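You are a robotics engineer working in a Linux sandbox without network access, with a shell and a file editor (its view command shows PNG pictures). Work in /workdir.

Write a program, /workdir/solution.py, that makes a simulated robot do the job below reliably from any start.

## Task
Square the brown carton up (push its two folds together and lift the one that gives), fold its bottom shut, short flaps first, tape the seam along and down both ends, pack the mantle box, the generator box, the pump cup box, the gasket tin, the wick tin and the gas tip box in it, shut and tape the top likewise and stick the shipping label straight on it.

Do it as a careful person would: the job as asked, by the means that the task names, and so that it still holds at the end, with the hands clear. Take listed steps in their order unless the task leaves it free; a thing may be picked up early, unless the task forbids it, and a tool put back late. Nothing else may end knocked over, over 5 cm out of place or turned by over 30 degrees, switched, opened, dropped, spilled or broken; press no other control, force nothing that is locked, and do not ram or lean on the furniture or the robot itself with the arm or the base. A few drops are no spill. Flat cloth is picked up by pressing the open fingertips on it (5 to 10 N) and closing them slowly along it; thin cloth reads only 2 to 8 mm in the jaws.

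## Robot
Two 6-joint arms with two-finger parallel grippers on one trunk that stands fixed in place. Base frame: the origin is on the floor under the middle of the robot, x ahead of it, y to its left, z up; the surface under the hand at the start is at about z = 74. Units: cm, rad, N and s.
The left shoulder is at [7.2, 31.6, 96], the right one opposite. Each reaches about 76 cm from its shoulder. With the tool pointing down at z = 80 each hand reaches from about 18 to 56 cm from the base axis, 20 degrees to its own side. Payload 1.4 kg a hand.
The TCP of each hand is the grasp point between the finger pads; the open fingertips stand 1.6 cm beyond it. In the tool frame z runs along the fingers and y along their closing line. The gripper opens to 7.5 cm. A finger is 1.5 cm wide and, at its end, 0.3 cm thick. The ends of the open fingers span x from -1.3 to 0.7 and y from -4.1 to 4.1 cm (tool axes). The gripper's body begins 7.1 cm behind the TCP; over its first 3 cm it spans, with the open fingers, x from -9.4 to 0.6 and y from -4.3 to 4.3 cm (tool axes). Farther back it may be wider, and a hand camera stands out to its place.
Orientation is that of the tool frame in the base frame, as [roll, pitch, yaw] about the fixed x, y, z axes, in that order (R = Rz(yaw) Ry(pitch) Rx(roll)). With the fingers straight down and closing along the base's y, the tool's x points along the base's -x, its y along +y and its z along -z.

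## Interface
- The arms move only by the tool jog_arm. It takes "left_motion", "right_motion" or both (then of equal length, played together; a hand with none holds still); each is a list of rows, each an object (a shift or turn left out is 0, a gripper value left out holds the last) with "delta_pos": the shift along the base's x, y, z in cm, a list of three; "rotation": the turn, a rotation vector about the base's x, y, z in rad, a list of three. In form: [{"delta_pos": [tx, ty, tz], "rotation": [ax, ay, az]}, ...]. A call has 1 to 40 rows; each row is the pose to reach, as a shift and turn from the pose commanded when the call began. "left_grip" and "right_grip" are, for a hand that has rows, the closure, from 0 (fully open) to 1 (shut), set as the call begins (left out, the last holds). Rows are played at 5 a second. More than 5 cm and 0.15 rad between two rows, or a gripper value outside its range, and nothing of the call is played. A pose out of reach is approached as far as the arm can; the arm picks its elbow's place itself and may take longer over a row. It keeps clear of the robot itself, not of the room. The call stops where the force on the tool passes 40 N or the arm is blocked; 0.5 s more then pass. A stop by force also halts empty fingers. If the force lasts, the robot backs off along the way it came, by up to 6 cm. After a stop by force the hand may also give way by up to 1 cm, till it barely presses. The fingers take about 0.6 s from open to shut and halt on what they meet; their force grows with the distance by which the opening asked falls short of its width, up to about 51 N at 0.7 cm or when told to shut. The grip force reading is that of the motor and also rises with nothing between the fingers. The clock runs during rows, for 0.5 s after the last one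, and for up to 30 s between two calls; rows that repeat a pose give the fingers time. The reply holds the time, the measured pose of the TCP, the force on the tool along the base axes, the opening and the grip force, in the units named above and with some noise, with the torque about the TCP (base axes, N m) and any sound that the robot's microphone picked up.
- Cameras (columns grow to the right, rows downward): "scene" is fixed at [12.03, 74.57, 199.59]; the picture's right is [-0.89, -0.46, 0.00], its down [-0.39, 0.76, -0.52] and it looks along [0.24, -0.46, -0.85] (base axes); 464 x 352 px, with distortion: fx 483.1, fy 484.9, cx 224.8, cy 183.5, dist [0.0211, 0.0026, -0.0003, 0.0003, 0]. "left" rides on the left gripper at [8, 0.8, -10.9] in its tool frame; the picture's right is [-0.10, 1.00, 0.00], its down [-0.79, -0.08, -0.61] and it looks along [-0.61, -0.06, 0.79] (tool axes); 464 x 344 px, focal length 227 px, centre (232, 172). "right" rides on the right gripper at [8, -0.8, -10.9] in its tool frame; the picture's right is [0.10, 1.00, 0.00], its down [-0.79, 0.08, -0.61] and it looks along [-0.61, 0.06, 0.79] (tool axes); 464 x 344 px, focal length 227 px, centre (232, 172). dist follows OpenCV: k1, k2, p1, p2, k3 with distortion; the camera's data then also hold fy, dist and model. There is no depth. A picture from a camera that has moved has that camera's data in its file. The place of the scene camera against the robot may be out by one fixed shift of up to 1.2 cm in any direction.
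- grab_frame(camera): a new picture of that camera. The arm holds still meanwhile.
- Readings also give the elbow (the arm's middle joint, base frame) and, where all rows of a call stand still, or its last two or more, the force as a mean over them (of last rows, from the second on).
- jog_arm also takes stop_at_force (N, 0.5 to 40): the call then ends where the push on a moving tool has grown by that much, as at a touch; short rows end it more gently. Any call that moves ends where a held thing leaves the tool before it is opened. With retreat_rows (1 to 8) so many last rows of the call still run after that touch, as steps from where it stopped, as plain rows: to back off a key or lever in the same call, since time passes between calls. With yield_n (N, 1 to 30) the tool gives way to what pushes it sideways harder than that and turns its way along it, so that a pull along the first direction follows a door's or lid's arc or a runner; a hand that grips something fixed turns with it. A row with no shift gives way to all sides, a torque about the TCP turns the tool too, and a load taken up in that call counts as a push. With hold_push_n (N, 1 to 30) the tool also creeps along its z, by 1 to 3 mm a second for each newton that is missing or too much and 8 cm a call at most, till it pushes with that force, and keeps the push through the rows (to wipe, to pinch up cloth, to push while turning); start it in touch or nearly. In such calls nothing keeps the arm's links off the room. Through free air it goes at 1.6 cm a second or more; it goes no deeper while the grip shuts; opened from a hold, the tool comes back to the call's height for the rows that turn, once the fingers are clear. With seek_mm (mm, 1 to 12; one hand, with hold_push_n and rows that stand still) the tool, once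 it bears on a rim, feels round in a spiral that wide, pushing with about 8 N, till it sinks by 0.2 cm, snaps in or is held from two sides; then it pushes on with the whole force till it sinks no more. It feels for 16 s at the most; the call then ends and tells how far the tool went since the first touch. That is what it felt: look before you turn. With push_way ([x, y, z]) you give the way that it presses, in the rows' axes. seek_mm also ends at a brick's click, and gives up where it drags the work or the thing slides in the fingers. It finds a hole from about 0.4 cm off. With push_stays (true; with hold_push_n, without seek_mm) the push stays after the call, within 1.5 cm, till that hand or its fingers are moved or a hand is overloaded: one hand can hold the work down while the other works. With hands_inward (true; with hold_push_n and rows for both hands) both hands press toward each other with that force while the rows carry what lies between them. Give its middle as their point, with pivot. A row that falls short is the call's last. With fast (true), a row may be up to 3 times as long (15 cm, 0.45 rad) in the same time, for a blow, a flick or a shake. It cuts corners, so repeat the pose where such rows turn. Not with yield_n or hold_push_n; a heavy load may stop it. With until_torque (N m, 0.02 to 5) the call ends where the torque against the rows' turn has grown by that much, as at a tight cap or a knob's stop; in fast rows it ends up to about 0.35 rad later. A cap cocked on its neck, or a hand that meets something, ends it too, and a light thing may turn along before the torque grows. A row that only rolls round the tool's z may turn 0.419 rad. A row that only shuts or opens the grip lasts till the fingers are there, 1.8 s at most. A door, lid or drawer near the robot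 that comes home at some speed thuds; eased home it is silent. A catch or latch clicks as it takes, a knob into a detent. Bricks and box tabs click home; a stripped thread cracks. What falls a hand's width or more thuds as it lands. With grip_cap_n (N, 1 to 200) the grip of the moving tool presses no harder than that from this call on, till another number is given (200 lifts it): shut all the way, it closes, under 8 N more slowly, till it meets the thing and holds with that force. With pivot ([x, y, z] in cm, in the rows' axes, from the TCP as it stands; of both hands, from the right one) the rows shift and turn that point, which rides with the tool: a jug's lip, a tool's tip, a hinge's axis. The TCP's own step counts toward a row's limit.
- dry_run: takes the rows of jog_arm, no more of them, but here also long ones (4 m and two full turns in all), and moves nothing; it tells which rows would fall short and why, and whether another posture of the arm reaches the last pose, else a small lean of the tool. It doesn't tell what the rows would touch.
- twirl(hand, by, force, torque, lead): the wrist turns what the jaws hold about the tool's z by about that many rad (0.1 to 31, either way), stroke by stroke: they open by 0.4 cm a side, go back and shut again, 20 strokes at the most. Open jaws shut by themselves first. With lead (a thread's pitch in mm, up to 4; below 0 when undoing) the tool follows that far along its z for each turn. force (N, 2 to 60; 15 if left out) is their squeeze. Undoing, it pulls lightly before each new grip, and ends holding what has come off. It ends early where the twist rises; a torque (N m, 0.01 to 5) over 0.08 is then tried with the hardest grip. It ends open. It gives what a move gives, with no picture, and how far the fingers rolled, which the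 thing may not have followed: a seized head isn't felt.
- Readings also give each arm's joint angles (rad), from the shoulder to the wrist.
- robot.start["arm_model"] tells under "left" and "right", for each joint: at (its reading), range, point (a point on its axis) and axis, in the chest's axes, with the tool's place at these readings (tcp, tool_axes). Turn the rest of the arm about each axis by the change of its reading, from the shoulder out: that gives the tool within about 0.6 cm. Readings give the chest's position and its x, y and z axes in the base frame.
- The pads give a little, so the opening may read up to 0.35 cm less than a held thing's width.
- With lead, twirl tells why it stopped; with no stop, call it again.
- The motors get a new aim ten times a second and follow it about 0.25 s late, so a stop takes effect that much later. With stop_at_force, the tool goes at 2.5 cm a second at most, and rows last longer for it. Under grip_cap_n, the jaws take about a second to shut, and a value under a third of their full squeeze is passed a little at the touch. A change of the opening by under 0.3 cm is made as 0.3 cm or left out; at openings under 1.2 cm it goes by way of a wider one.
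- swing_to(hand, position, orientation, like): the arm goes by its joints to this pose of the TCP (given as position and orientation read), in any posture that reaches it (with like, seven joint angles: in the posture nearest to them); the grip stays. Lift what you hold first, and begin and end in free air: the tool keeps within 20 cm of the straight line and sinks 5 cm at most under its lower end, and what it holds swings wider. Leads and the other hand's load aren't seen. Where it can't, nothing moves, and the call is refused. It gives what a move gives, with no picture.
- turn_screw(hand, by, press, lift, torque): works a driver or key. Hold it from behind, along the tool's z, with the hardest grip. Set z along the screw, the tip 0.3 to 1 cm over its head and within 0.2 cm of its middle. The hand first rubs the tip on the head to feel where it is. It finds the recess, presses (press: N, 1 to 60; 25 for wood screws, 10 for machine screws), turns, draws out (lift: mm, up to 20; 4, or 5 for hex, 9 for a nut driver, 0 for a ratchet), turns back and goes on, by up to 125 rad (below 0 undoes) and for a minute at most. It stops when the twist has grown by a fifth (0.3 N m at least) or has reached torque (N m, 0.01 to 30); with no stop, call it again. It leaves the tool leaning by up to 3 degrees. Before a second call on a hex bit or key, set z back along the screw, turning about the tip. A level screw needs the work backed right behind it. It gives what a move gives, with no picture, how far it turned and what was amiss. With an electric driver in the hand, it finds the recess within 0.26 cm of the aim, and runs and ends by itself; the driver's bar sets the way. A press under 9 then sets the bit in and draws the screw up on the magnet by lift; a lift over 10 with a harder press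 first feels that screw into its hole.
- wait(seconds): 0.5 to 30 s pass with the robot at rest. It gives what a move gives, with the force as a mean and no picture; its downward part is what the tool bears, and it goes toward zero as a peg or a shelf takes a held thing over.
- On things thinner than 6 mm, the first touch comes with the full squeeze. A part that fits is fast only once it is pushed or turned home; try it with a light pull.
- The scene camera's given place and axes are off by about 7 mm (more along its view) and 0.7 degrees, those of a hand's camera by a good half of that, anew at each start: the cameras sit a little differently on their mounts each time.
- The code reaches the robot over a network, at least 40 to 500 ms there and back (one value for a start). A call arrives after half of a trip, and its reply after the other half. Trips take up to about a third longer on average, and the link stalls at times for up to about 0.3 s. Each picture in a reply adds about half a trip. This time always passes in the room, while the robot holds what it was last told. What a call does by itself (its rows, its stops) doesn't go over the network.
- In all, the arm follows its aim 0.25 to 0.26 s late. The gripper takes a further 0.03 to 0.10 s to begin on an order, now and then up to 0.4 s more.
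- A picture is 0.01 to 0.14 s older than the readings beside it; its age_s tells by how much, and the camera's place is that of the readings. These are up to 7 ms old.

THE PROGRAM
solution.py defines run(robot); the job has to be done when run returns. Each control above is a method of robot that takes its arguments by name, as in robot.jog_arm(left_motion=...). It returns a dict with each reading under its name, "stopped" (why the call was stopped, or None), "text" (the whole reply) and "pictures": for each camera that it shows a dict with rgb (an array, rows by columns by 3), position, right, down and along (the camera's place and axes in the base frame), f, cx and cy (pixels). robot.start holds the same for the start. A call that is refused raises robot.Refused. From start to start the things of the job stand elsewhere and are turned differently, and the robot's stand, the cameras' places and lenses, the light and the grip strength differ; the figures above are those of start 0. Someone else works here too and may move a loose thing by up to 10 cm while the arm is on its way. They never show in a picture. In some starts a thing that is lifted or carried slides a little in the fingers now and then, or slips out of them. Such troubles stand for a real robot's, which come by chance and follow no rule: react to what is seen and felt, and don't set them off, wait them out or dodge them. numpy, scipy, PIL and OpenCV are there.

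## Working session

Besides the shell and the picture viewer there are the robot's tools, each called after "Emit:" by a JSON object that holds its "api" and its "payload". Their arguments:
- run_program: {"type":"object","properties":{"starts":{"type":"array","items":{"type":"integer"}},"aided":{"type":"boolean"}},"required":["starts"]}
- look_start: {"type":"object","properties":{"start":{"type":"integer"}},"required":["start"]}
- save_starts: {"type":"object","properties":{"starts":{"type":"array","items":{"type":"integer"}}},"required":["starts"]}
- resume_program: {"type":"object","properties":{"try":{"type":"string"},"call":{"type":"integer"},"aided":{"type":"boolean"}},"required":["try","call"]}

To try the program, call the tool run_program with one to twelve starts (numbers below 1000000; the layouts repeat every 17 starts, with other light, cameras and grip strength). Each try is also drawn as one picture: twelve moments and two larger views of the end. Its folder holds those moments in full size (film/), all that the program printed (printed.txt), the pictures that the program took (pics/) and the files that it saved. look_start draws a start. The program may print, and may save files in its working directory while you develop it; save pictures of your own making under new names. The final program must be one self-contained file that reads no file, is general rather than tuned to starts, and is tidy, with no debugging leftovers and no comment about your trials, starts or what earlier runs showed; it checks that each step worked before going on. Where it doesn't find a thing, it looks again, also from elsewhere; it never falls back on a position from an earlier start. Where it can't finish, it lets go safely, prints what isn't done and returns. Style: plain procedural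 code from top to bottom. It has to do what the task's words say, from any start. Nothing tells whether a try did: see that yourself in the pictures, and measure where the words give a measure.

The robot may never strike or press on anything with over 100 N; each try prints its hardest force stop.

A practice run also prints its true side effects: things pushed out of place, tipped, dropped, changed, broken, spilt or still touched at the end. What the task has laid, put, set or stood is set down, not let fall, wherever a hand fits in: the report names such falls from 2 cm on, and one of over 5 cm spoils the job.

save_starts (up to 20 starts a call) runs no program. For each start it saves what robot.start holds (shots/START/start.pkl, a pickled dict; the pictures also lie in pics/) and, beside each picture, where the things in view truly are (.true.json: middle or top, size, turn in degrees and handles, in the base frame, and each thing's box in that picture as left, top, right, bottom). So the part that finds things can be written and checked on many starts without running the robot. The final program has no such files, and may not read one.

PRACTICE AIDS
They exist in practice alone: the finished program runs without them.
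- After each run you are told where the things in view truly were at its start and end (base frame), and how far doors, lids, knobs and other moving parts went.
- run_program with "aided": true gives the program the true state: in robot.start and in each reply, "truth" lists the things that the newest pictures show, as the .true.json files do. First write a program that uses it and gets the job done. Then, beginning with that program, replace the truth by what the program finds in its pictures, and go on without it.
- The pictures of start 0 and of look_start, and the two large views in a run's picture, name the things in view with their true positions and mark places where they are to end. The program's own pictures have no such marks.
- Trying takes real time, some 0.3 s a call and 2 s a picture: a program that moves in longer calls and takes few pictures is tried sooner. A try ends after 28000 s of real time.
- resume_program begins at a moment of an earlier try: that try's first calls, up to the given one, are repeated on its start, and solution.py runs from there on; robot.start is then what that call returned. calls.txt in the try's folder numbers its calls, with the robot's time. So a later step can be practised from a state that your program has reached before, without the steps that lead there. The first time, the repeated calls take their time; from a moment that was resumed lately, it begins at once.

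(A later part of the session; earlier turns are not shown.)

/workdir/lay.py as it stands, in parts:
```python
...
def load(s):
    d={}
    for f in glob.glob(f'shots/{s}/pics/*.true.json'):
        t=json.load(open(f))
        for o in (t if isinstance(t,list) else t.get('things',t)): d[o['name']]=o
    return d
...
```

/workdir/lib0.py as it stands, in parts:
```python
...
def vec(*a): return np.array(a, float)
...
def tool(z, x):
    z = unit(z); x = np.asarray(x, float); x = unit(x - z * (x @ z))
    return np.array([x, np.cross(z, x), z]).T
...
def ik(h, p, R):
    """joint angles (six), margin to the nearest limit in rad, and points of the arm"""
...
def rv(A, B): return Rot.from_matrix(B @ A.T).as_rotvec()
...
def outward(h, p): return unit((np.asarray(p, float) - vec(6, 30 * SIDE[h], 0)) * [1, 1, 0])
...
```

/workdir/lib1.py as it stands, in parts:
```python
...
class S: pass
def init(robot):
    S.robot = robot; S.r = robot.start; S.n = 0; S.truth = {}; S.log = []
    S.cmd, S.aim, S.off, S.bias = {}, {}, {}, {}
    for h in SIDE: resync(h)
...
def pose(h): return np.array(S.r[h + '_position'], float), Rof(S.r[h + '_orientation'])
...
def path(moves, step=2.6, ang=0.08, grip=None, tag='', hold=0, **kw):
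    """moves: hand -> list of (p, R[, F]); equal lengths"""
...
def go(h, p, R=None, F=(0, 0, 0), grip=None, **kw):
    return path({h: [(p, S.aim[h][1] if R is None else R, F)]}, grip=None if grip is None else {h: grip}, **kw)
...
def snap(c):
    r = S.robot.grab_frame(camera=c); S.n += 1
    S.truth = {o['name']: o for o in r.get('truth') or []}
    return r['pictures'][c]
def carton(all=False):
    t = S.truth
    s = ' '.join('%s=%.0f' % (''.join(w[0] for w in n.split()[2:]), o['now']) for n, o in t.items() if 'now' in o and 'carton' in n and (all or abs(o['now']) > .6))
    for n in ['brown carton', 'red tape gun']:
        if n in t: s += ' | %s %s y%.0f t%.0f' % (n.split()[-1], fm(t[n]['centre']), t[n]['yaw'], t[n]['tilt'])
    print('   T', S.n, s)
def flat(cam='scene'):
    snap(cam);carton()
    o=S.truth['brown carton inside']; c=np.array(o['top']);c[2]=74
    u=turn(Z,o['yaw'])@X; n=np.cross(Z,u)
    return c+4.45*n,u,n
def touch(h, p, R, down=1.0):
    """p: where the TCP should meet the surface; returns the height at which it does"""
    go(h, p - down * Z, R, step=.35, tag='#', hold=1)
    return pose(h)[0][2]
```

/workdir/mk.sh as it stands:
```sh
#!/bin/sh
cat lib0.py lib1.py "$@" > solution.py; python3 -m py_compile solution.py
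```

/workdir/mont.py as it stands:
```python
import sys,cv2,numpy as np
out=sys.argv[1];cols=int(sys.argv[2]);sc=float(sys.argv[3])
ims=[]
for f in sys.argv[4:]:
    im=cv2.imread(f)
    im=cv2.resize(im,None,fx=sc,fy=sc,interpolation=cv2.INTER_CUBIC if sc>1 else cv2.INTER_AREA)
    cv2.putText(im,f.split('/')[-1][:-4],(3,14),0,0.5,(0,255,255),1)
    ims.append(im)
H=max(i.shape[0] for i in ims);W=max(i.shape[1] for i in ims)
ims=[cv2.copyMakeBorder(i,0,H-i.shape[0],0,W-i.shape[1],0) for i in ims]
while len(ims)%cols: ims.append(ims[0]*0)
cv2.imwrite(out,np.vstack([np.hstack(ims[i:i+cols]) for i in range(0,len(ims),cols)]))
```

Emit:
{"api": "resume_program", "payload": {"try": "runs/014_start1", "call": 1, "aided": true}}

```text
start 1: the program ran to its end; ended at 38 s after 18 calls; force stops 0; side effects: or carton left is still touched; picture: runs/032_start1/film.png
truly, at the start (base frame, cm): brown carton middle [51.4, 10.1, 74.2], turned -88.0 degrees; mantle box middle [43.4, 39.2, 76.7], turned 67.0 degrees; brown carton inside top [46.9, 9.9, 81.8], turned -88.0 degrees; generator box middle [63.7, 32.1, 76.4], turned 68.0 degrees; pump cup box middle [47.1, 49.1, 76.6], turned 72.0 degrees; gasket tin middle [53.0, 35.1, 76.4], turned 67.0 degrees; wick tin middle [56.9, 45.4, 76.8], turned 72.0 degrees; gas tip box middle [67.6, 42.4, 76.5], turned 72.0 degrees; shipping label middle [54.4, -39.9, 82.7], turned -89.0 degrees; brown carton back bottom flap middle [43.0, -5.2, 75.1], turned to 0.0 degrees (shut 90.0, open 0.0); brown carton front bottom flap middle [42.5, 9.8, 74.2], turned to 0.0 degrees (shut 90.0, open 0.0); brown carton left bottom flap middle [42.8, 13.3, 74.8], turned to 0.0 degrees (shut 90.0, open 0.0);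 brown carton back wall middle [51.9, -4.9, 75.1], turned to 178.0 degrees (shut 90.0, open 0.0); brown carton left wall middle [51.3, 13.6, 74.8], turned to 2.0 degrees (shut 90.0, open 0.0); brown carton back top flap middle [60.7, -4.7, 75.1], turned to 0.0 degrees (shut 90.0, open 0.0); red tape gun middle [53.5, -24.4, 78.1], turned 1.0 degrees
truly, at the end (base frame, cm): brown carton middle [51.4, 10.0, 74.2], turned -88.0 degrees; mantle box middle [43.4, 39.2, 76.7], turned 67.0 degrees; brown carton inside top [47.0, 9.9, 81.8], turned -88.0 degrees; generator box middle [63.7, 32.1, 76.4], turned 68.0 degrees; pump cup box middle [47.1, 49.1, 76.6], turned 72.0 degrees; gasket tin middle [53.0, 35.1, 76.4], turned 67.0 degrees; wick tin middle [56.9, 45.4, 76.8], turned 72.0 degrees; gas tip box middle [67.6, 42.4, 76.5], turned 72.0 degrees; shipping label middle [54.4, -39.9, 82.7], turned -89.0 degrees; brown carton back bottom flap middle [43.0, -5.2, 75.1], turned to 0.0 degrees (shut 90.0, open 0.0); brown carton left wall middle [51.3, 13.6, 74.8], turned to 2.0 degrees (shut 90.0, open 0.0); brown carton front top flap middle [60.3, 10.3, 74.2], turned to 0.0 degrees (shut 90.0, open 0.0); brown carton back wall middle [51.9, -4.9, 75.1], turned to 178.0 degrees (shut 90.0, open 0.0); brown carton front bottom flap middle [42.5, 9.8, 74.2], turned to 0.0 degrees (shut 90.0, open 0.0); brown carton left top flap middle [59.8, 13.8, 74.8], turned to 0.0 degrees (shut 90.0, open 0.0); brown carton left bottom flap middle [42.8, 13.3, 74.8], turned to 0.0 degrees (shut 90.0, open 0.0)
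truly, parts that move: brown carton back bottom flap turns from 90 (shut) to 0 (open) degrees: 0 at the start, 0 to 0 on the way, 0 at the end; brown carton front bottom flap turns from 90 (shut) to 0 (open) degrees: 0 at the start, 0 to 0 on the way, 0 at the end; brown carton left bottom flap turns from 90 (shut) to 0 (open) degrees: 0 at the start, 0 to 0 on the way, 0 at the end; brown carton back wall turns from 90 (shut) to 0 (open) degrees: 178 at the start, 178 to 178 on the way, 178 at the end; brown carton left wall turns from 90 (shut) to 0 (open) degrees: 2 at the start, 2 to 2 on the way, 2 at the end; brown carton back top flap turns from 90 (shut) to 0 (open) degrees: 0 at the start, 0 to 0 on the way, 0 at the end; brown carton front top flap turns from 90 (shut) to 0 (open) degrees: 0 at the start, 0 to 0 on the way, 0 at the end; brown carton left top flap turns from 90 (shut) to 0 (open) degrees: 0 at the start, 0 to 0 on the way, 0 at the end
   T 1 bw=178 | carton [51.4 10.1 74.2] y-88 t0 | gun [53.5 -24.4 78.1] y1 t0
5  l p[51.6 7.9 76.0] e[-0.4 0.2 -0.3] a[1 1 0] F[-0 2 17] w0.00  
  IK! right a [37.7 -4.9 83.0] [0.84 0.72 2.72 -1.58 1.73 -1.32]
  IK! right a [37.7 -4.9 81.7] [0.84 0.80 2.70 -1.64 1.73 -1.32]
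  IK! right a [37.7 -4.9 80.4] [0.84 0.88 2.68 -1.70 1.73 -1.32]
6 a r p[37.3 -5.5 80.6] e[-0.5 -0.6 0.3] a[-4 3 0] F[-2 1 5] w0.00  right hand out of reach, approached as far as the arm can: row 34 (row 34: the arm would meet the robot's body; short by 1.5 cm and 0.035 rad)
  IK! right # [37.3 -5.5 80.3] [0.83 0.78 2.71 -1.55 1.71 -1.33]
  IK! right # [37.4 -5.4 80.0] [0.83 0.81 2.70 -1.58 1.71 -1.33]
  IK! right # [37.5 -5.3 79.6] [0.83 0.84 2.69 -1.61 1.71 -1.32]
  IK! right # [37.5 -5.3 79.3] [0.83 0.87 2.68 -1.64 1.72 -1.32]
  IK! right # [37.6 -5.2 79.0] [0.83 0.90 2.67 -1.67 1.72 -1.32]
  IK! right # [37.7 -5.2 78.7] [0.83 0.93 2.66 -1.69 1.72 -1.32]
  IK! right # [37.7 -5.1 78.3] [0.83 0.96 2.65 -1.72 1.72 -1.32]
  IK! right # [37.8 -5.0 78.0] [0.83 0.99 2.63 -1.75 1.72 -1.32]
  IK! right # [37.9 -5.0 77.7] [0.83 1.02 2.62 -1.77 1.72 -1.32]
  IK! right # [37.9 -4.9 77.4] [0.83 1.04 2.61 -1.79 1.72 -1.32]
  IK! right # [37.9 -4.9 77.4] [0.83 1.04 2.61 -1.79 1.72 -1.32]
7 # r p[37.3 -5.5 80.6] e[-0.7 -0.6 3.3] a[-4 3 0] F[-1 -1 3] w0.00  right hand out of reach, approached as far as the arm can: row 1 (row 1: the arm would meet the robot's body; short by 1.1 cm and 0.017 rad)
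9  r p[41.0 -4.8 80.5] e[0.2 0.1 -0.0] a[0 -1 -0] F[-2 -1 3] w0.00  
zr 2.267891138983387 n0 -10.77175222892387
11  r p[41.2 -4.8 80.7] e[0.2 0.1 -0.2] a[-0 -0 0] F[-1 1 -2] w0.00  
12  r p[41.8 -4.8 83.4] e[0.5 0.1 0.8] a[1 -2 -0] F[0 2 1] w0.00  
   T 13 lw=2 bw=178 | carton [51.4 10.0 74.2] y-88 t0
14  r p[45.4 -4.8 84.8] e[1.6 -0.1 2.7] a[3 -5 -2] F[-2 -1 4] w0.00  
   T 15 lw=2 bw=178 | carton [51.4 10.0 74.2] y-88 t0
  IK! right  [42.6 -4.8 79.5] [0.72 0.91 2.53 -1.58 1.61 -1.35]
  IK! right  [42.6 -4.8 79.5] [0.72 0.91 2.53 -1.58 1.61 -1.35]
  IK! right  [42.6 -4.8 79.5] [0.72 0.91 2.53 -1.58 1.61 -1.35]
  IK! right  [42.6 -4.8 79.5] [0.72 0.91 2.53 -1.58 1.61 -1.35]
  IK! right  [42.6 -4.8 79.5] [0.72 0.91 2.53 -1.58 1.61 -1.35]
16  r p[43.2 -4.5 79.6] e[0.6 0.2 0.1] a[-1 -0 -0] F[1 -0 2] w0.00  
   T 17 lw=2 bw=178 | carton [51.4 10.0 74.2] y-88 t0
```

```bash
cd /workdir
cat > e5.py <<'E'
def run(robot):
    init(robot)
    c,u,n=flat()
    Rr=tool(-Z+.35*n-.4*u,-n+.8*u)
    def ar(z): return c+19*u+2*n+Z*z-1.5*Rr[:,2]
    la,ps=np.radians([47,28])
    L=tool(np.sin(la)*(n*np.cos(ps)+u*np.sin(ps))-np.cos(la)*Z,-u)
    def at(uu,nn,z): return c+uu*u+nn*n+Z*z-1.6*L[:,2]
    path({'right':[(ar(12),Rr),(ar(3.5),Rr)]},tag='#',grip={'right':1},step=1.5)
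    go('right',ar(1),step=.4,tag='#');go('right',ar(1),Rr,-15*Z,step=.4)
    path({'left':[(at(14,-15,12),L),(at(14,-15,3),L)]},tag='a',step=1.5,grip={'left':1})
    z0=touch('left',at(14,-14.5,.4),L)-at(0,0,0)[2]
    go('left',at(14,-14.5,z0+.1),tag='#')
    go('left',at(14,-11.3,z0+.1),step=.4)
    n0=(pose('left')[0]-at(0,0,0))@n
    print('z0',z0,'n0',n0)
    snap('left')
    go('left',at(14,n0+.2,z0+1.8),L,1*n+2*Z,step=.4)
    snap('left');carton()
    go('left',at(9,n0+2.2,z0+1.5),L,3*n+2*Z-3*u,step=.5)
    snap('left');carton()
    go('left',at(8,n0+2.2,z0+.3),L,-15*Z,step=.4)
    snap('left');carton()
    go('right',ar(8),Rr,step=1)
    snap('scene');carton()
E
./mk.sh e5.py
```

```text
(no output)
```

Emit:
{"api": "resume_program", "payload": {"try": "runs/014_start1", "call": 1, "aided": true}}

```text
start 1: the program ran to its end; ended at 42 s after 18 calls; force stops 0; side effects: or carton front bottom is still touched; picture: runs/033_start1/film.png
truly, at the start (base frame, cm): brown carton middle [51.4, 10.1, 74.2], turned -88.0 degrees; mantle box middle [43.4, 39.2, 76.7], turned 67.0 degrees; brown carton inside top [46.9, 9.9, 81.8], turned -88.0 degrees; generator box middle [63.7, 32.1, 76.4], turned 68.0 degrees; pump cup box middle [47.1, 49.1, 76.6], turned 72.0 degrees; gasket tin middle [53.0, 35.1, 76.4], turned 67.0 degrees; wick tin middle [56.9, 45.4, 76.8], turned 72.0 degrees; gas tip box middle [67.6, 42.4, 76.5], turned 72.0 degrees; shipping label middle [54.4, -39.9, 82.7], turned -89.0 degrees; brown carton back bottom flap middle [43.0, -5.2, 75.1], turned to 0.0 degrees (shut 90.0, open 0.0); brown carton front bottom flap middle [42.5, 9.8, 74.2], turned to 0.0 degrees (shut 90.0, open 0.0); brown carton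 left bottom flap middle [42.8, 13.3, 74.8], turned to 0.0 degrees (shut 90.0, open 0.0); brown carton back wall middle [51.9, -4.9, 75.1], turned to 178.0 degrees (shut 90.0, open 0.0); brown carton left wall middle [51.3, 13.6, 74.8], turned to 2.0 degrees (shut 90.0, open 0.0); brown carton back top flap middle [60.7, -4.7, 75.1], turned to 0.0 degrees (shut 90.0, open 0.0); red tape gun middle [53.5, -24.4, 78.1], turned 1.0 degrees
truly, at the end (base frame, cm): brown carton middle [54.8, 10.5, 74.2], turned -96.0 degrees; mantle box middle [43.4, 39.2, 76.7], turned 67.0 degrees; brown carton inside top [50.3, 11.0, 81.9], turned -96.0 degrees; generator box middle [63.7, 32.1, 76.4], turned 68.0 degrees; pump cup box middle [47.1, 49.1, 76.6], turned 72.0 degrees; gasket tin middle [53.0, 35.1, 76.4], turned 67.0 degrees; wick tin middle [56.9, 45.4, 76.8], turned 72.0 degrees; gas tip box middle [67.6, 42.4, 76.5], turned 72.0 degrees; shipping label middle [54.4, -39.9, 82.7], turned -89.0 degrees; brown carton back bottom flap middle [44.4, -3.5, 75.2], turned to -1.2 degrees (shut 90.0, open 0.0); brown carton right wall middle [52.9, -7.9, 74.4], turned to 2.0 degrees (shut 90.0, open 0.0); brown carton back wall middle [53.3, -4.4, 75.1], turned to 178.0 degrees (shut 90.0, open 0.0); brown carton front bottom flap middle [45.9, 11.4, 74.2], turned to -0.2 degrees (shut 90.0, open 0.0); brown carton right top flap middle [61.4, -8.7, 74.4], turned to -0.0 degrees (shut 90.0, open 0.0); brown carton back top flap middle [62.1, -5.3, 75.1], turned to 0.0 degrees (shut 90.0, open 0.0); brown carton left bottom flap middle [46.7, 14.9, 74.8], turned to 0.0 degrees (shut 90.0, open 0.0)
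truly, parts that move: brown carton back bottom flap turns from 90 (shut) to 0 (open) degrees: 0 at the start, -8.2 to 0.4 on the way, -1.2 at the end; brown carton front bottom flap turns from 90 (shut) to 0 (open) degrees: 0 at the start, -0.3 to 0 on the way, -0.2 at the end; brown carton left bottom flap turns from 90 (shut) to 0 (open) degrees: 0 at the start, 0 to 0 on the way, 0 at the end; brown carton back wall turns from 90 (shut) to 0 (open) degrees: 178 at the start, 178 to 178 on the way, 178 at the end; brown carton left wall turns from 90 (shut) to 0 (open) degrees: 2 at the start, 2 to 2 on the way, 2 at the end; brown carton back top flap turns from 90 (shut) to 0 (open) degrees: 0 at the start, 0 to 0 on the way, 0 at the end; brown carton front top flap turns from 90 (shut) to 0 (open) degrees: 0 at the start, 0 to 0 on the way, -0 at the end; brown carton right bottom flap turns from 90 (shut) to 0 (open) degrees: 0 at the start, 0 to 0 on the way, 0 at the end
   T 1 bw=178 | carton [51.4 10.1 74.2] y-88 t0 | gun [53.5 -24.4 78.1] y1 t0
4  r p[53.3 -9.6 76.2] e[-0.3 -0.2 -0.1] a[0 0 0] F[-1 1 17] w0.00  
5 a l p[35.6 -3.9 87.0] e[-0.2 0.1 -0.1] a[0 0 0] F[-3 6 1] w0.00  
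6 a l p[35.6 -3.8 77.9] e[-0.2 0.1 -0.2] a[0 0 -0] F[1 0 2] w0.00  
9  l p[39.0 -3.9 74.8] e[-0.5 -0.0 -0.2] a[0 1 -0] F[-6 4 4] w0.00  
z0 -0.27119737610000527 n0 -11.761878703702687
11  l p[39.0 -3.9 76.2] e[-0.3 -0.0 -0.4] a[-0 1 -0] F[2 -2 -5] w0.00  
   T 12 bbf=-8 bw=178 | carton [51.4 10.1 74.6] y-88 t2 | gun [53.5 -24.4 78.1] y1 t0
13  l p[40.9 2.6 75.7] e[-0.2 1.4 -0.6] a[2 0 1] F[-2 -4 -3] w0.00  
   T 14 bw=178 bbf=-6 | carton [54.8 10.5 74.6] y-96 t2 | gun [53.5 -24.4 78.1] y1 t0
15  l p[40.4 3.6 74.5] e[-0.6 1.4 -0.6] a[3 1 1] F[-3 3 18] w0.00  
   T 16 bw=178 bbf=-1 lw=2 | carton [54.8 10.5 74.6] y-96 t2 | gun [53.5 -24.4 78.1] y1 t0
17  r p[53.5 -9.7 83.0] e[-0.0 -0.3 -0.3] a[0 0 1] F[1 -1 -2] w0.00  
   T 18 bbf=-1 bw=178 lw=2 | carton [54.8 10.5 74.2] y-96 t0 | gun [53.5 -24.4 78.1] y1 t0
```

```bash
cd /workdir; cat > e5.py <<'E'
def run(robot):
    init(robot)
    c,u,n=flat()
    Rr=tool(-Z+.3*n-.5*u,-n+.8*u)
    def ar(z): return c+15*u+1*n+Z*z-1.5*Rr[:,2]
    la,ps=np.radians([47,28])
    L=tool(np.sin(la)*(n*np.cos(ps)+u*np.sin(ps))-np.cos(la)*Z,-u)
    def at(uu,nn,z): return c+uu*u+nn*n+Z*z-1.6*L[:,2]
    path({'right':[(ar(12),Rr),(ar(3.5),Rr)]},tag='#',grip={'right':1},step=1.5)
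    go('right',ar(1),step=.4,tag='#');go('right',ar(1),Rr,-15*Z,step=.4)
    path({'left':[(at(14,-15,12),L),(at(14,-15,3),L)]},tag='#',step=1.5,grip={'left':1})
    z0=touch('left',at(14,-14.5,.4),L)-at(0,0,0)[2]
    go('left',at(14,-14.5,z0+.1),tag='#')
    go('left',at(14,-11.3,z0+.1),step=.4)
    n0=(pose('left')[0]-at(0,0,0))@n
    print('z0',z0,'n0',n0)
    for b in np.radians([10,20,30,40,50,60]):
        go('left',at(14,n0+.3+7.6*(1-np.cos(b)),z0+.6+7.6*np.sin(b)),L,1*n+2*Z,step=.4)
        snap('left');carton()
    go('left',at(14,n0-3,z0+8),L,step=1)
    snap('left');carton()
    robot.wait(seconds=10)
    snap('left');carton()
E
./mk.sh e5.py
```

```text
(no output)
```

Emit:
{"api": "resume_program", "payload": {"try": "runs/014_start1", "call": 1, "aided": true}}

```text
start 1: the program ran to its end; ended at 56 s after 25 calls; force stops 0; side effects: or carton back is still touched; picture: runs/034_start1/film.png
truly, at the start (base frame, cm): brown carton middle [51.4, 10.1, 74.2], turned -88.0 degrees; mantle box middle [43.4, 39.2, 76.7], turned 67.0 degrees; brown carton inside top [46.9, 9.9, 81.8], turned -88.0 degrees; generator box middle [63.7, 32.1, 76.4], turned 68.0 degrees; pump cup box middle [47.1, 49.1, 76.6], turned 72.0 degrees; gasket tin middle [53.0, 35.1, 76.4], turned 67.0 degrees; wick tin middle [56.9, 45.4, 76.8], turned 72.0 degrees; gas tip box middle [67.6, 42.4, 76.5], turned 72.0 degrees; shipping label middle [54.4, -39.9, 82.7], turned -89.0 degrees; brown carton back bottom flap middle [43.0, -5.2, 75.1], turned to 0.0 degrees (shut 90.0, open 0.0); brown carton front bottom flap middle [42.5, 9.8, 74.2], turned to 0.0 degrees (shut 90.0, open 0.0); brown carton left bottom flap middle [42.8, 13.3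, 74.8], turned to 0.0 degrees (shut 90.0, open 0.0); brown carton back wall middle [51.9, -4.9, 75.1], turned to 178.0 degrees (shut 90.0, open 0.0); brown carton left wall middle [51.3, 13.6, 74.8], turned to 2.0 degrees (shut 90.0, open 0.0); brown carton back top flap middle [60.7, -4.7, 75.1], turned to 0.0 degrees (shut 90.0, open 0.0); red tape gun middle [53.5, -24.4, 78.1], turned 1.0 degrees
truly, at the end (base frame, cm): brown carton middle [51.4, 10.1, 74.6], turned -88.0 degrees; mantle box middle [43.4, 39.2, 76.7], turned 67.0 degrees; brown carton inside top [46.9, 9.7, 82.2], turned -88.0 degrees; generator box middle [63.7, 32.1, 76.4], turned 68.0 degrees; pump cup box middle [47.1, 49.1, 76.6], turned 72.0 degrees; gasket tin middle [53.0, 35.1, 76.4], turned 67.0 degrees; wick tin middle [56.9, 45.4, 76.8], turned 72.0 degrees; gas tip box middle [67.6, 42.4, 76.5], turned 72.0 degrees; shipping label middle [54.4, -39.9, 82.7], turned -89.0 degrees; brown carton back wall middle [51.9, -4.9, 74.9], turned to 178.0 degrees (shut 90.0, open 0.0); brown carton back top flap middle [60.8, -4.6, 74.9], turned to 0.0 degrees (shut 90.0, open 0.0); brown carton back bottom flap middle [43.0, -5.2, 74.9], turned to 0.4 degrees (shut 90.0, open 0.0); brown carton right bottom flap middle [43.5, -8.7, 74.2], turned to 0.0 degrees (shut 90.0, open 0.0); brown carton front top flap middle [60.2, 10.4, 74.6], turned to -0.0 degrees (shut 90.0, open 0.0); brown carton front bottom flap middle [42.5, 9.8, 74.6], turned to -0.0 degrees (shut 90.0, open 0.0); red tape gun middle [53.5, -24.4, 78.1], turned 1.0 degrees
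truly, parts that move: brown carton back bottom flap turns from 90 (shut) to 0 (open) degrees: 0 at the start, -11.7 to 0.4 on the way, 0.4 at the end; brown carton front bottom flap turns from 90 (shut) to 0 (open) degrees: 0 at the start, 0 to 0 on the way, -0 at the end; brown carton left bottom flap turns from 90 (shut) to 0 (open) degrees: 0 at the start, 0 to 0 on the way, 0 at the end; brown carton back wall turns from 90 (shut) to 0 (open) degrees: 178 at the start, 178 to 178 on the way, 178 at the end; brown carton left wall turns from 90 (shut) to 0 (open) degrees: 2 at the start, 2 to 2 on the way, 2 at the end; brown carton back top flap turns from 90 (shut) to 0 (open) degrees: 0 at the start, 0 to 0 on the way, 0 at the end; brown carton front top flap turns from 90 (shut) to 0 (open) degrees: 0 at the start, 0 to 0 on the way, -0 at the end; brown carton right bottom flap turns from 90 (shut) to 0 (open) degrees: 0 at the start, 0 to 0 on the way, 0 at the end
   T 1 bw=178 | carton [51.4 10.1 74.2] y-88 t0 | gun [53.5 -24.4 78.1] y1 t0
4  r p[52.2 -5.8 76.3] e[-0.3 -0.3 0.0] a[0 0 0] F[-2 -2 18] w0.00  
9  l p[39.1 -3.9 74.7] e[-0.4 -0.1 -0.2] a[0 0 -0] F[-5 4 4] w0.00  
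z0 -0.27119737610000527 n0 -11.732943963793188
10  l p[39.1 -3.9 76.1] e[-0.4 -0.1 -0.6] a[0 1 -1] F[1 -3 -6] w0.00  
   T 11 bw=178 bbf=-8 | carton [51.4 10.1 74.6] y-88 t2
12  l p[39.0 -3.9 76.9] e[-0.8 -0.1 -1.1] a[0 2 -1] F[-3 1 -7] w0.00  
   T 13 bw=178 bbf=-12 | carton [51.4 10.1 74.6] y-88 t2
14  l p[41.1 -4.3 80.3] e[0.7 -0.5 1.1] a[-2 -1 0] F[0 -0 -2] w0.00  
   T 15 bw=178 | carton [51.4 10.1 74.6] y-88 t2 | gun [53.5 -24.4 78.1] y1 t0
16  l p[42.0 -4.4 81.7] e[0.9 -0.7 1.4] a[-2 -2 0] F[-1 0 -2] w0.00  
   T 17 bw=178 lw=2 | carton [51.4 10.1 74.6] y-88 t2 | gun [53.5 -24.4 78.1] y1 t0
18  l p[43.1 -4.1 82.7] e[1.0 -0.4 1.4] a[-2 -3 1] F[1 -2 -4] w0.00  
   T 19 bw=178 lw=2 | carton [51.4 10.1 74.6] y-88 t2 | gun [53.5 -24.4 78.1] y1 t0
20  l p[44.2 -4.1 83.5] e[1.1 -0.5 1.5] a[-2 -3 1] F[-1 -0 -3] w0.00  
   T 21 bw=178 lw=2 | carton [51.4 10.1 74.6] y-88 t2 | gun [53.5 -24.4 78.1] y1 t0
22  l p[36.0 -4.0 82.7] e[-0.0 -0.1 -0.1] a[0 -0 -0] F[3 -4 -2] w0.00  
   T 23 bw=178 | carton [51.4 10.1 74.6] y-88 t2 | gun [53.5 -24.4 78.1] y1 t0
   T 24 bw=178 | carton [51.4 10.1 74.6] y-88 t2 | gun [53.5 -24.4 78.1] y1 t0
```

```bash
cd /workdir
ls -la v | head -60; ls runs; ls runs/004*/pics runs/016*/pics | head -60
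```

```text
total 10080
drwxr-xr-x 2 agent agent    4096 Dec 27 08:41 .
drwxr-xr-x 8 agent agent    4096 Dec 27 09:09 ..
-rw-r--r-- 1 agent agent 2408447 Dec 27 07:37 all1.png
-rw-r--r-- 1 agent agent 2002320 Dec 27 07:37 all2.png
-rw-r--r-- 1 agent agent  290582 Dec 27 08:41 lay.png
-rw-r--r-- 1 agent agent 1472985 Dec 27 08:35 m.png
-rw-r--r-- 1 agent agent 1223375 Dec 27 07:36 s0_left.png
-rw-r--r-- 1 agent agent 1460697 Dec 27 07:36 s0_right.png
-rw-r--r-- 1 agent agent 1447108 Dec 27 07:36 s0_scene.png
002_start1
003_start0
004_start0
005_start0
006_start0
007_start0
008_start0
009_start3
010_start3
011_start3
012_start3
013_start3
014_start1
015_start1
016_start1
017_start1
018_start3
019_start1
020_start1
021_start1
022_start1
023_start1
024_start1
025_start1
026_start1
027_start1
028_start1
029_start1
030_start1
031_start1
032_start1
033_start1
034_start1
runs/004_start0/pics:
000_left.json
000_left.png
000_right.json
000_right.png
000_scene.json
000_scene.png
003_right.json
003_right.png
006_right.json
006_right.png
008_right.json
008_right.png
010_right.json
010_right.png
014_right.json
014_right.png
016_right.json
016_right.png
018_right.json
018_right.png
022_right.json
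022_right.png
024_right.json
024_right.png
027_right.json
027_right.png
029_right.json
029_right.png
031_right.json
031_right.png

runs/016_start1/pics:
000_left.json
000_left.png
000_right.json
000_right.png
000_scene.json
000_scene.png
```

```bash
cd /workdir; python3 mont.py v/m.png 4 1 runs/004_start0/pics/0{03,06,08,10,14,16,18,22,24,27,29,31}_right.png; grep -o '"name": "[^"]*"' -h shots/*/pics/*.true.json | sort | uniq -c | sort -rn | head -50; python3 -c "
from lay import load
t=load(1)
for k in ['red tape gun','shipping label','brown carton','brown carton back wall','brown carton back bottom flap']: print(t.get(k))"
```

```text
     51 "name": "wick tin"
     51 "name": "pump cup box"
     51 "name": "mantle box"
     51 "name": "generator box"
     51 "name": "gasket tin"
     51 "name": "gas tip box"
     51 "name": "brown carton left wall"
     51 "name": "brown carton left bottom flap"
     51 "name": "brown carton inside"
     51 "name": "brown carton front bottom flap"
     51 "name": "brown carton back wall"
     51 "name": "brown carton back bottom flap"
     45 "name": "shipping label"
     42 "name": "brown carton"
     33 "name": "brown carton back top flap"
     24 "name": "brown carton front top flap"
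     21 "name": "brown carton left top flap"
     15 "name": "copper reserve cap"
     12 "name": "order board"
      6 "name": "red tape gun"
      3 "name": "winged air valve"
      3 "name": "black outer flame cap"
{'name': 'red tape gun', 'centre': [53.5, -24.4, 78.1], 'size': [30.7, 12.5, 5.8], 'yaw': 1.0, 'tilt': 0, 'foot_top_z': [75.2, 81.0], 'handles': [[44.2, -26.3, 78.1]]}
{'name': 'shipping label', 'centre': [54.4, -39.9, 82.7], 'size': [7.6, 11.4, 0.0], 'yaw': -89.0, 'tilt': 0, 'foot_top_z': [82.6, 82.8]}
{'name': 'brown carton', 'centre': [51.4, 10.1, 74.2], 'size': [22.0, 10.1, 0.4], 'yaw': -88.0, 'tilt': 0, 'foot_top_z': [74.0, 74.3]}
{'name': 'brown carton back wall', 'centre': [51.9, -4.9, 75.1], 'moves': 'turns', 'axis': [-1.0, -0.03, 0.0], 'pivot': [52.2, -15.9, 74.9], 'now': 178.0, 'shut_open': [90.0, 0.0], 'box': [0, 219, 54, 250]}
{'name': 'brown carton back bottom flap', 'centre': [43.0, -5.2, 75.1], 'handles': [[40.1, -8.9, 75.1]], 'moves': 'turns', 'axis': [0.03, -1.0, 0.0], 'pivot': [46.8, -5.1, 75.1], 'now': 0.0, 'shut_open': [90.0, 0.0], 'box': [0, 203, 21, 223]}
```

View /workdir/v/m.png

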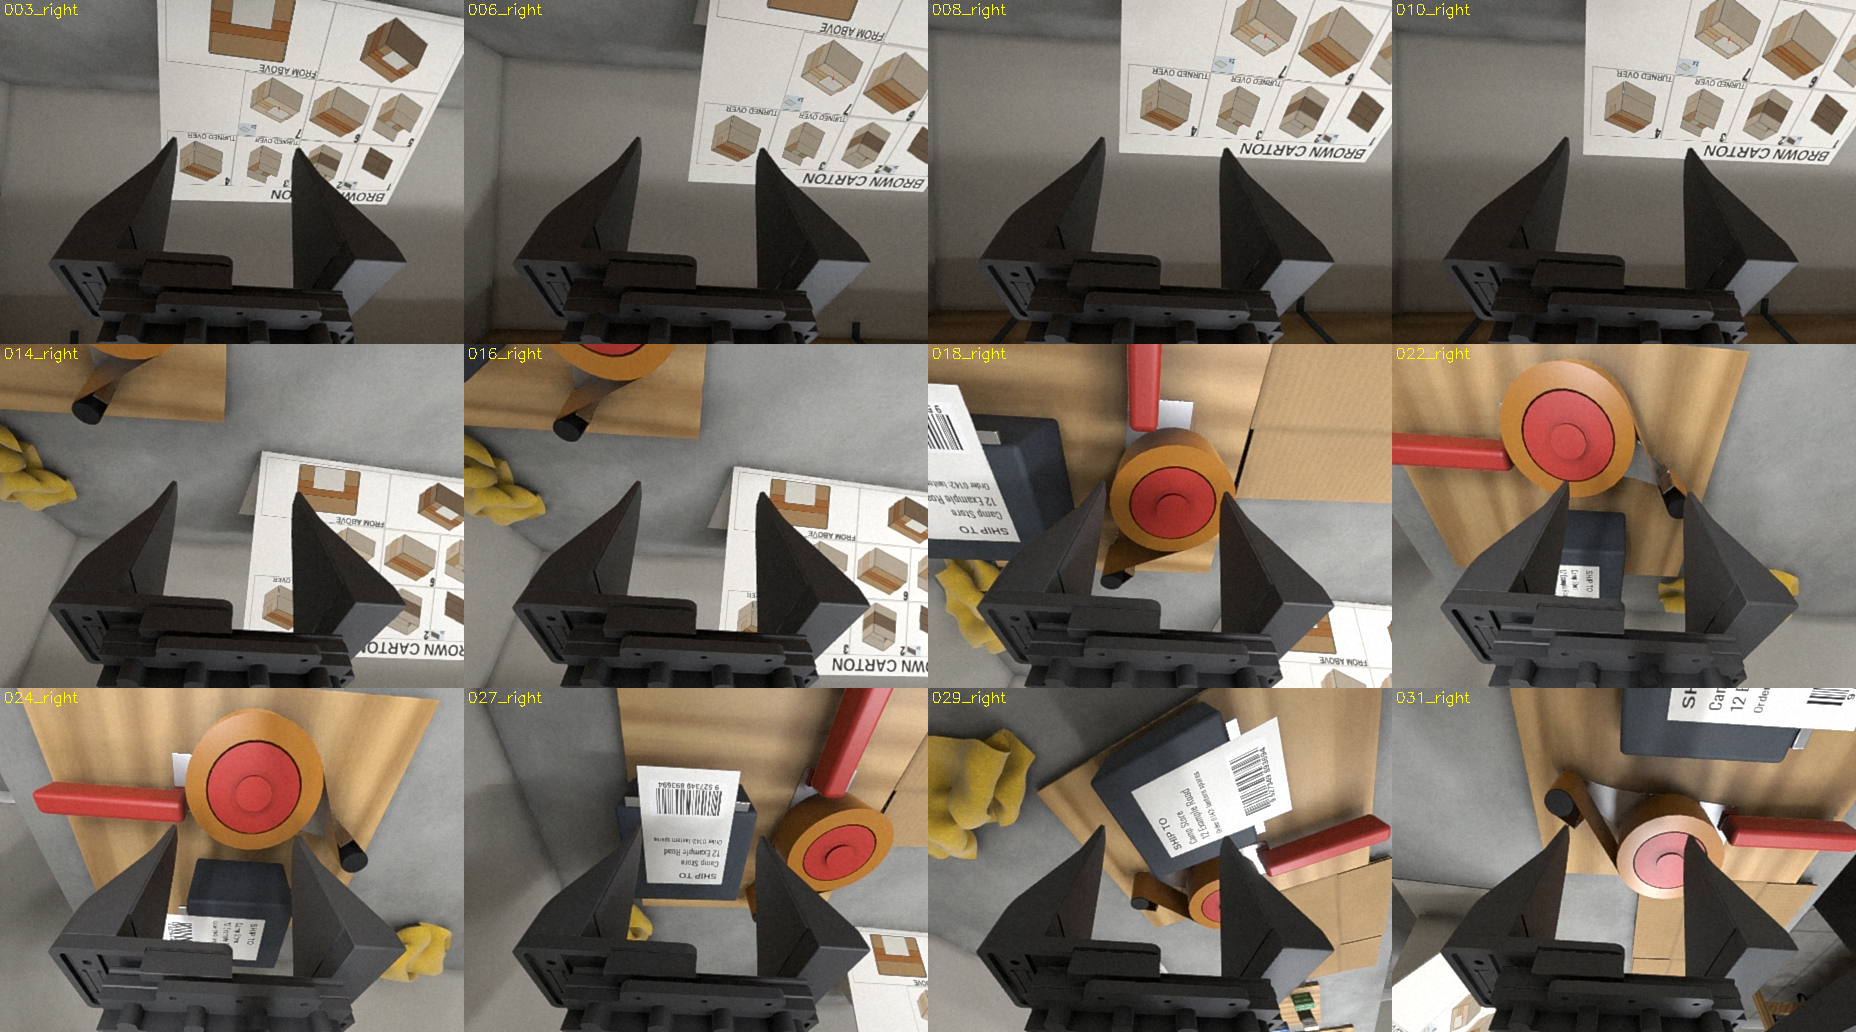

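```bash
cd /workdir; python3 -c "
import cv2,numpy as np
T=[]
for f,b in [('014',(50,0,170,100)),('018',(160,160,280,260)),('022',(220,90,340,190)),('024',(280,100,400,200)),('029',(170,160,290,260)),('031',(130,70,250,170))]:
    im=cv2.imread(f'runs/004_start0/pics/{f}_right.png')[b[1]:b[3],b[0]:b[2]]
    im=(255*(im/255.)**.7).astype('uint8')
    T.append(cv2.resize(im,None,fx=4,fy=4,interpolation=cv2.INTER_CUBIC))
cv2.imwrite('v/m.png',np.vstack([np.hstack(T[:3]),np.hstack(T[3:])]))"
```

```text
(no output)
```

View /workdir/v/m.png

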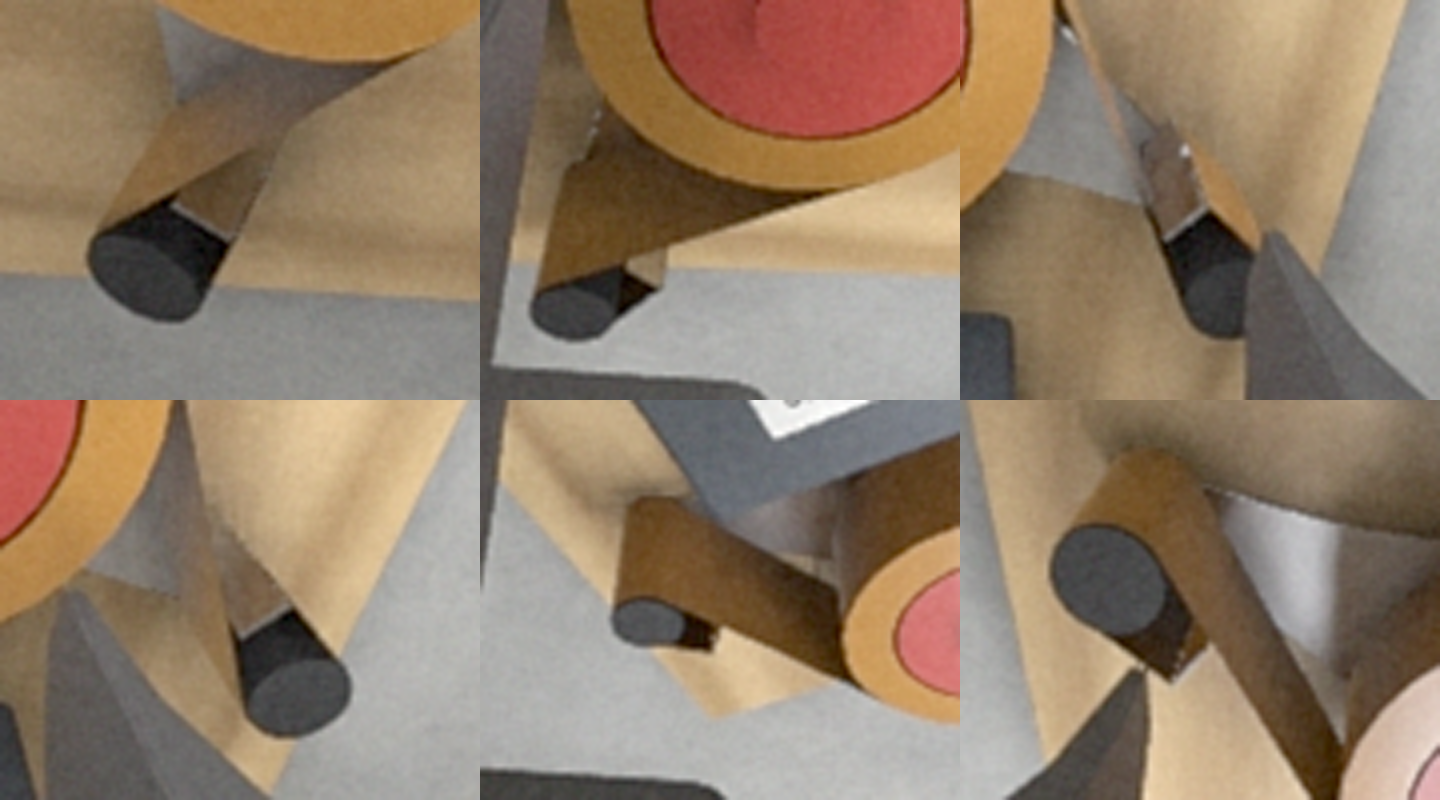

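```bash
cd /workdir; cat > e6.py <<'E'
import re
def probe(h,pts):
    p0,A=S.cmd[h]
    rows=[{'delta_pos':[float(v) for v in p-p0],'rotation':[float(v) for v in rv(A,R)]} for p,R in pts]
    r=S.robot.dry_run(**{h+'_motion':rows})
    return r['text']
def run(robot):
    init(robot)
    R=tool(vec(1,.3,-.6),-Y)
    go('right',vec(50,-8,90),R,tag='#')
    first=True
    for y in (-10,-3,4):
      for ya in (0,15,30):
        out=[]
        for la in (55,62,70):
            a,b=np.radians([la,ya])
            z=vec(np.sin(a)*np.cos(b),np.sin(a)*np.sin(b),-np.cos(a))
            R=tool(z,-Y)
            xs=np.arange(52,29,-1.)
            t=probe('right',[(vec(x,y,78),R) for x in xs])
            if first: print(t[:700]); first=False
            m=re.search(r'row (\d+)[^\n]*',t)
            lim=[x for x in xs if ik('right',vec(x,y,78),R)[1]>0]
            out.append('%d:%s%s/%d'%(la,xs[int(m.group(1))-1] if m else '-', 'B' if m and 'body' in m.group(0)[:120] else '',min(lim) if lim else 99))
        print(y,ya,*out)
E
./mk.sh e6.py
```

```text
(no output)
```

Emit:
{"api": "run_program", "payload": {"starts": [1]}}

```text
start 1: the program ran to its end; ended at 12 s after 28 calls; force stops 0; side effects: none; picture: runs/035_start1/film.png
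truly, at the start (base frame, cm): brown carton middle [51.4, 10.1, 74.2], turned -88.0 degrees; mantle box middle [43.4, 39.2, 76.7], turned 67.0 degrees; brown carton inside top [46.9, 9.9, 81.8], turned -88.0 degrees; generator box middle [63.7, 32.1, 76.4], turned 68.0 degrees; pump cup box middle [47.1, 49.1, 76.6], turned 72.0 degrees; gasket tin middle [53.0, 35.1, 76.4], turned 67.0 degrees; wick tin middle [56.9, 45.4, 76.8], turned 72.0 degrees; gas tip box middle [67.6, 42.4, 76.5], turned 72.0 degrees; shipping label middle [54.4, -39.9, 82.7], turned -89.0 degrees; brown carton back bottom flap middle [43.0, -5.2, 75.1], turned to 0.0 degrees (shut 90.0, open 0.0); brown carton front bottom flap middle [42.5, 9.8, 74.2], turned to 0.0 degrees (shut 90.0, open 0.0); brown carton left bottom flap middle [42.8, 13.3, 74.8], turned to 0.0 degrees (shut 90.0, open 0.0); brown carton back wall middle [51.9, -4.9, 75.1], turned to 178.0 degrees (shut 90.0, open 0.0); brown carton left wall middle [51.3, 13.6, 74.8], turned to 2.0 degrees (shut 90.0, open 0.0); brown carton back top flap middle [60.7, -4.7, 75.1], turned to 0.0 degrees (shut 90.0, open 0.0); red tape gun middle [53.5, -24.4, 78.1], turned 1.0 degrees
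truly, at the end (base frame, cm): brown carton middle [51.4, 10.1, 74.2], turned -88.0 degrees; mantle box middle [43.4, 39.2, 76.7], turned 67.0 degrees; brown carton inside top [46.9, 9.9, 81.8], turned -88.0 degrees; generator box middle [63.7, 32.1, 76.4], turned 68.0 degrees; pump cup box middle [47.1, 49.1, 76.6], turned 72.0 degrees; gasket tin middle [53.0, 35.1, 76.4], turned 67.0 degrees; wick tin middle [56.9, 45.4, 76.8], turned 72.0 degrees; gas tip box middle [67.6, 42.4, 76.5], turned 72.0 degrees; shipping label middle [54.4, -39.9, 82.7], turned -89.0 degrees; brown carton back wall middle [51.9, -4.9, 75.1], turned to 178.0 degrees (shut 90.0, open 0.0); brown carton back bottom flap middle [43.0, -5.2, 75.1], turned to 0.0 degrees (shut 90.0, open 0.0); brown carton back top flap middle [60.7, -4.7, 75.1], turned to 0.0 degrees (shut 90.0, open 0.0); red tape gun middle [53.5, -24.4, 78.1], turned 1.0 degrees; brown carton front bottom flap middle [42.5, 9.8, 74.2], turned to 0.0 degrees (shut 90.0, open 0.0); brown carton front top flap middle [60.3, 10.3, 74.2], turned to 0.0 degrees (shut 90.0, open 0.0); brown carton left wall middle [51.3, 13.6, 74.8], turned to 2.0 degrees (shut 90.0, open 0.0)
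truly, parts that move: brown carton back bottom flap turns from 90 (shut) to 0 (open) degrees: 0 at the start, 0 to 0 on the way, 0 at the end; brown carton front bottom flap turns from 90 (shut) to 0 (open) degrees: 0 at the start, 0 to 0 on the way, 0 at the end; brown carton left bottom flap turns from 90 (shut) to 0 (open) degrees: 0 at the start, 0 to 0 on the way, 0 at the end; brown carton back wall turns from 90 (shut) to 0 (open) degrees: 178 at the start, 178 to 178 on the way, 178 at the end; brown carton left wall turns from 90 (shut) to 0 (open) degrees: 2 at the start, 2 to 2 on the way, 2 at the end; brown carton back top flap turns from 90 (shut) to 0 (open) degrees: 0 at the start, 0 to 0 on the way, 0 at the end; brown carton front top flap turns from 90 (shut) to 0 (open) degrees: 0 at the start, 0 to 0 on the way, 0 at the end
right hand would fall short: row 21, 22, 23 (row 21: the arm would meet the robot's body; short by 0.5 cm and 0.0 rad; no clear posture reaches the last pose from here; it does with the tool turned by [-0.105, 0.192, -0.157] rad about the base axes)
-10 0 55:32.0B/30 62:34.0B/30 70:39.0B/30
-10 15 55:31.0B/30 62:34.0B/30 70:41.0B/39
-10 30 55:30.0B/30 62:35.0B/33 70:43.0/45
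-3 0 55:32.0B/30 62:34.0B/30 70:38.0B/30
-3 15 55:31.0B/30 62:34.0B/30 70:40.0B/30
-3 30 55:30.0B/30 62:33.0B/30 70:40.0B/34
4 0 55:32.0B/30 62:34.0B/30 70:37.0B/30
4 15 55:31.0B/30 62:34.0B/30 70:39.0B/30
4 30 55:30.0B/30 62:33.0B/30 70:39.0B/30
```

```bash
cd /workdir
cat > e4.py <<'E'
def run(robot):
    init(robot)
    c,u,n=flat()
    L=tool(-Z+.5*n+.55*u,-n-.8*u)
    def al(z): return c+11*u+1*n+Z*z-1.5*L[:,2]
    def frame(b,ps=10):
        b,ps=np.radians([b,ps])
        d=n*np.cos(b)-Z*np.sin(b)
        return tool(d*np.cos(ps)-u*np.sin(ps),u*np.cos(ps)+d*np.sin(ps))
    R=frame(26)
    def at(nn,z,w=7.5,R=R): return c+13.5*u+nn*n+Z*z-1.6*R[:,2]+(w/2+.3)*R[:,1]*np.sign(R[2,1])
    path({'left':[(al(12),L),(al(3),L)]},tag='#',grip={'left':1},step=1.5)
    go('left',al(1),step=.4,tag='#');go('left',al(1),L,-15*Z,step=.4)
    path({'right':[(at(-14,10),R),(at(-14,2),R)]},tag='a',step=1.5,grip={'right':0})
    zr=touch('right',at(-13.8,0),R)-at(0,0)[2]
    go('right',at(-13.8,zr),tag='#')
    go('right',at(-11,zr),step=.4)
    n0=(pose('right')[0]-at(0,0))@n
    print('zr',zr,'n0',n0)
    snap('right')
    go('right',at(n0+.1,zr+1.5),R,1*n+2*Z,step=.4)
    snap('right');carton()
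    go('right',at(n0+2.8,zr+1.0),R,4*n+2*Z,step=.4)
    snap('right');carton()
    go('right',at(n0+3.2,zr+.5),R,4*n,step=.4)
    snap('right');carton()
    go('left',al(10),L,step=1.5)
    snap('right');carton();snap('left')
    R2=frame(17)
    go('right',at(n0+3.6,zr+4.5,.4,R2),R2,step=1,grip=1,hold=4)
    snap('right');carton();snap('left')
E
./mk.sh e4.py
```

```text
(no output)
```

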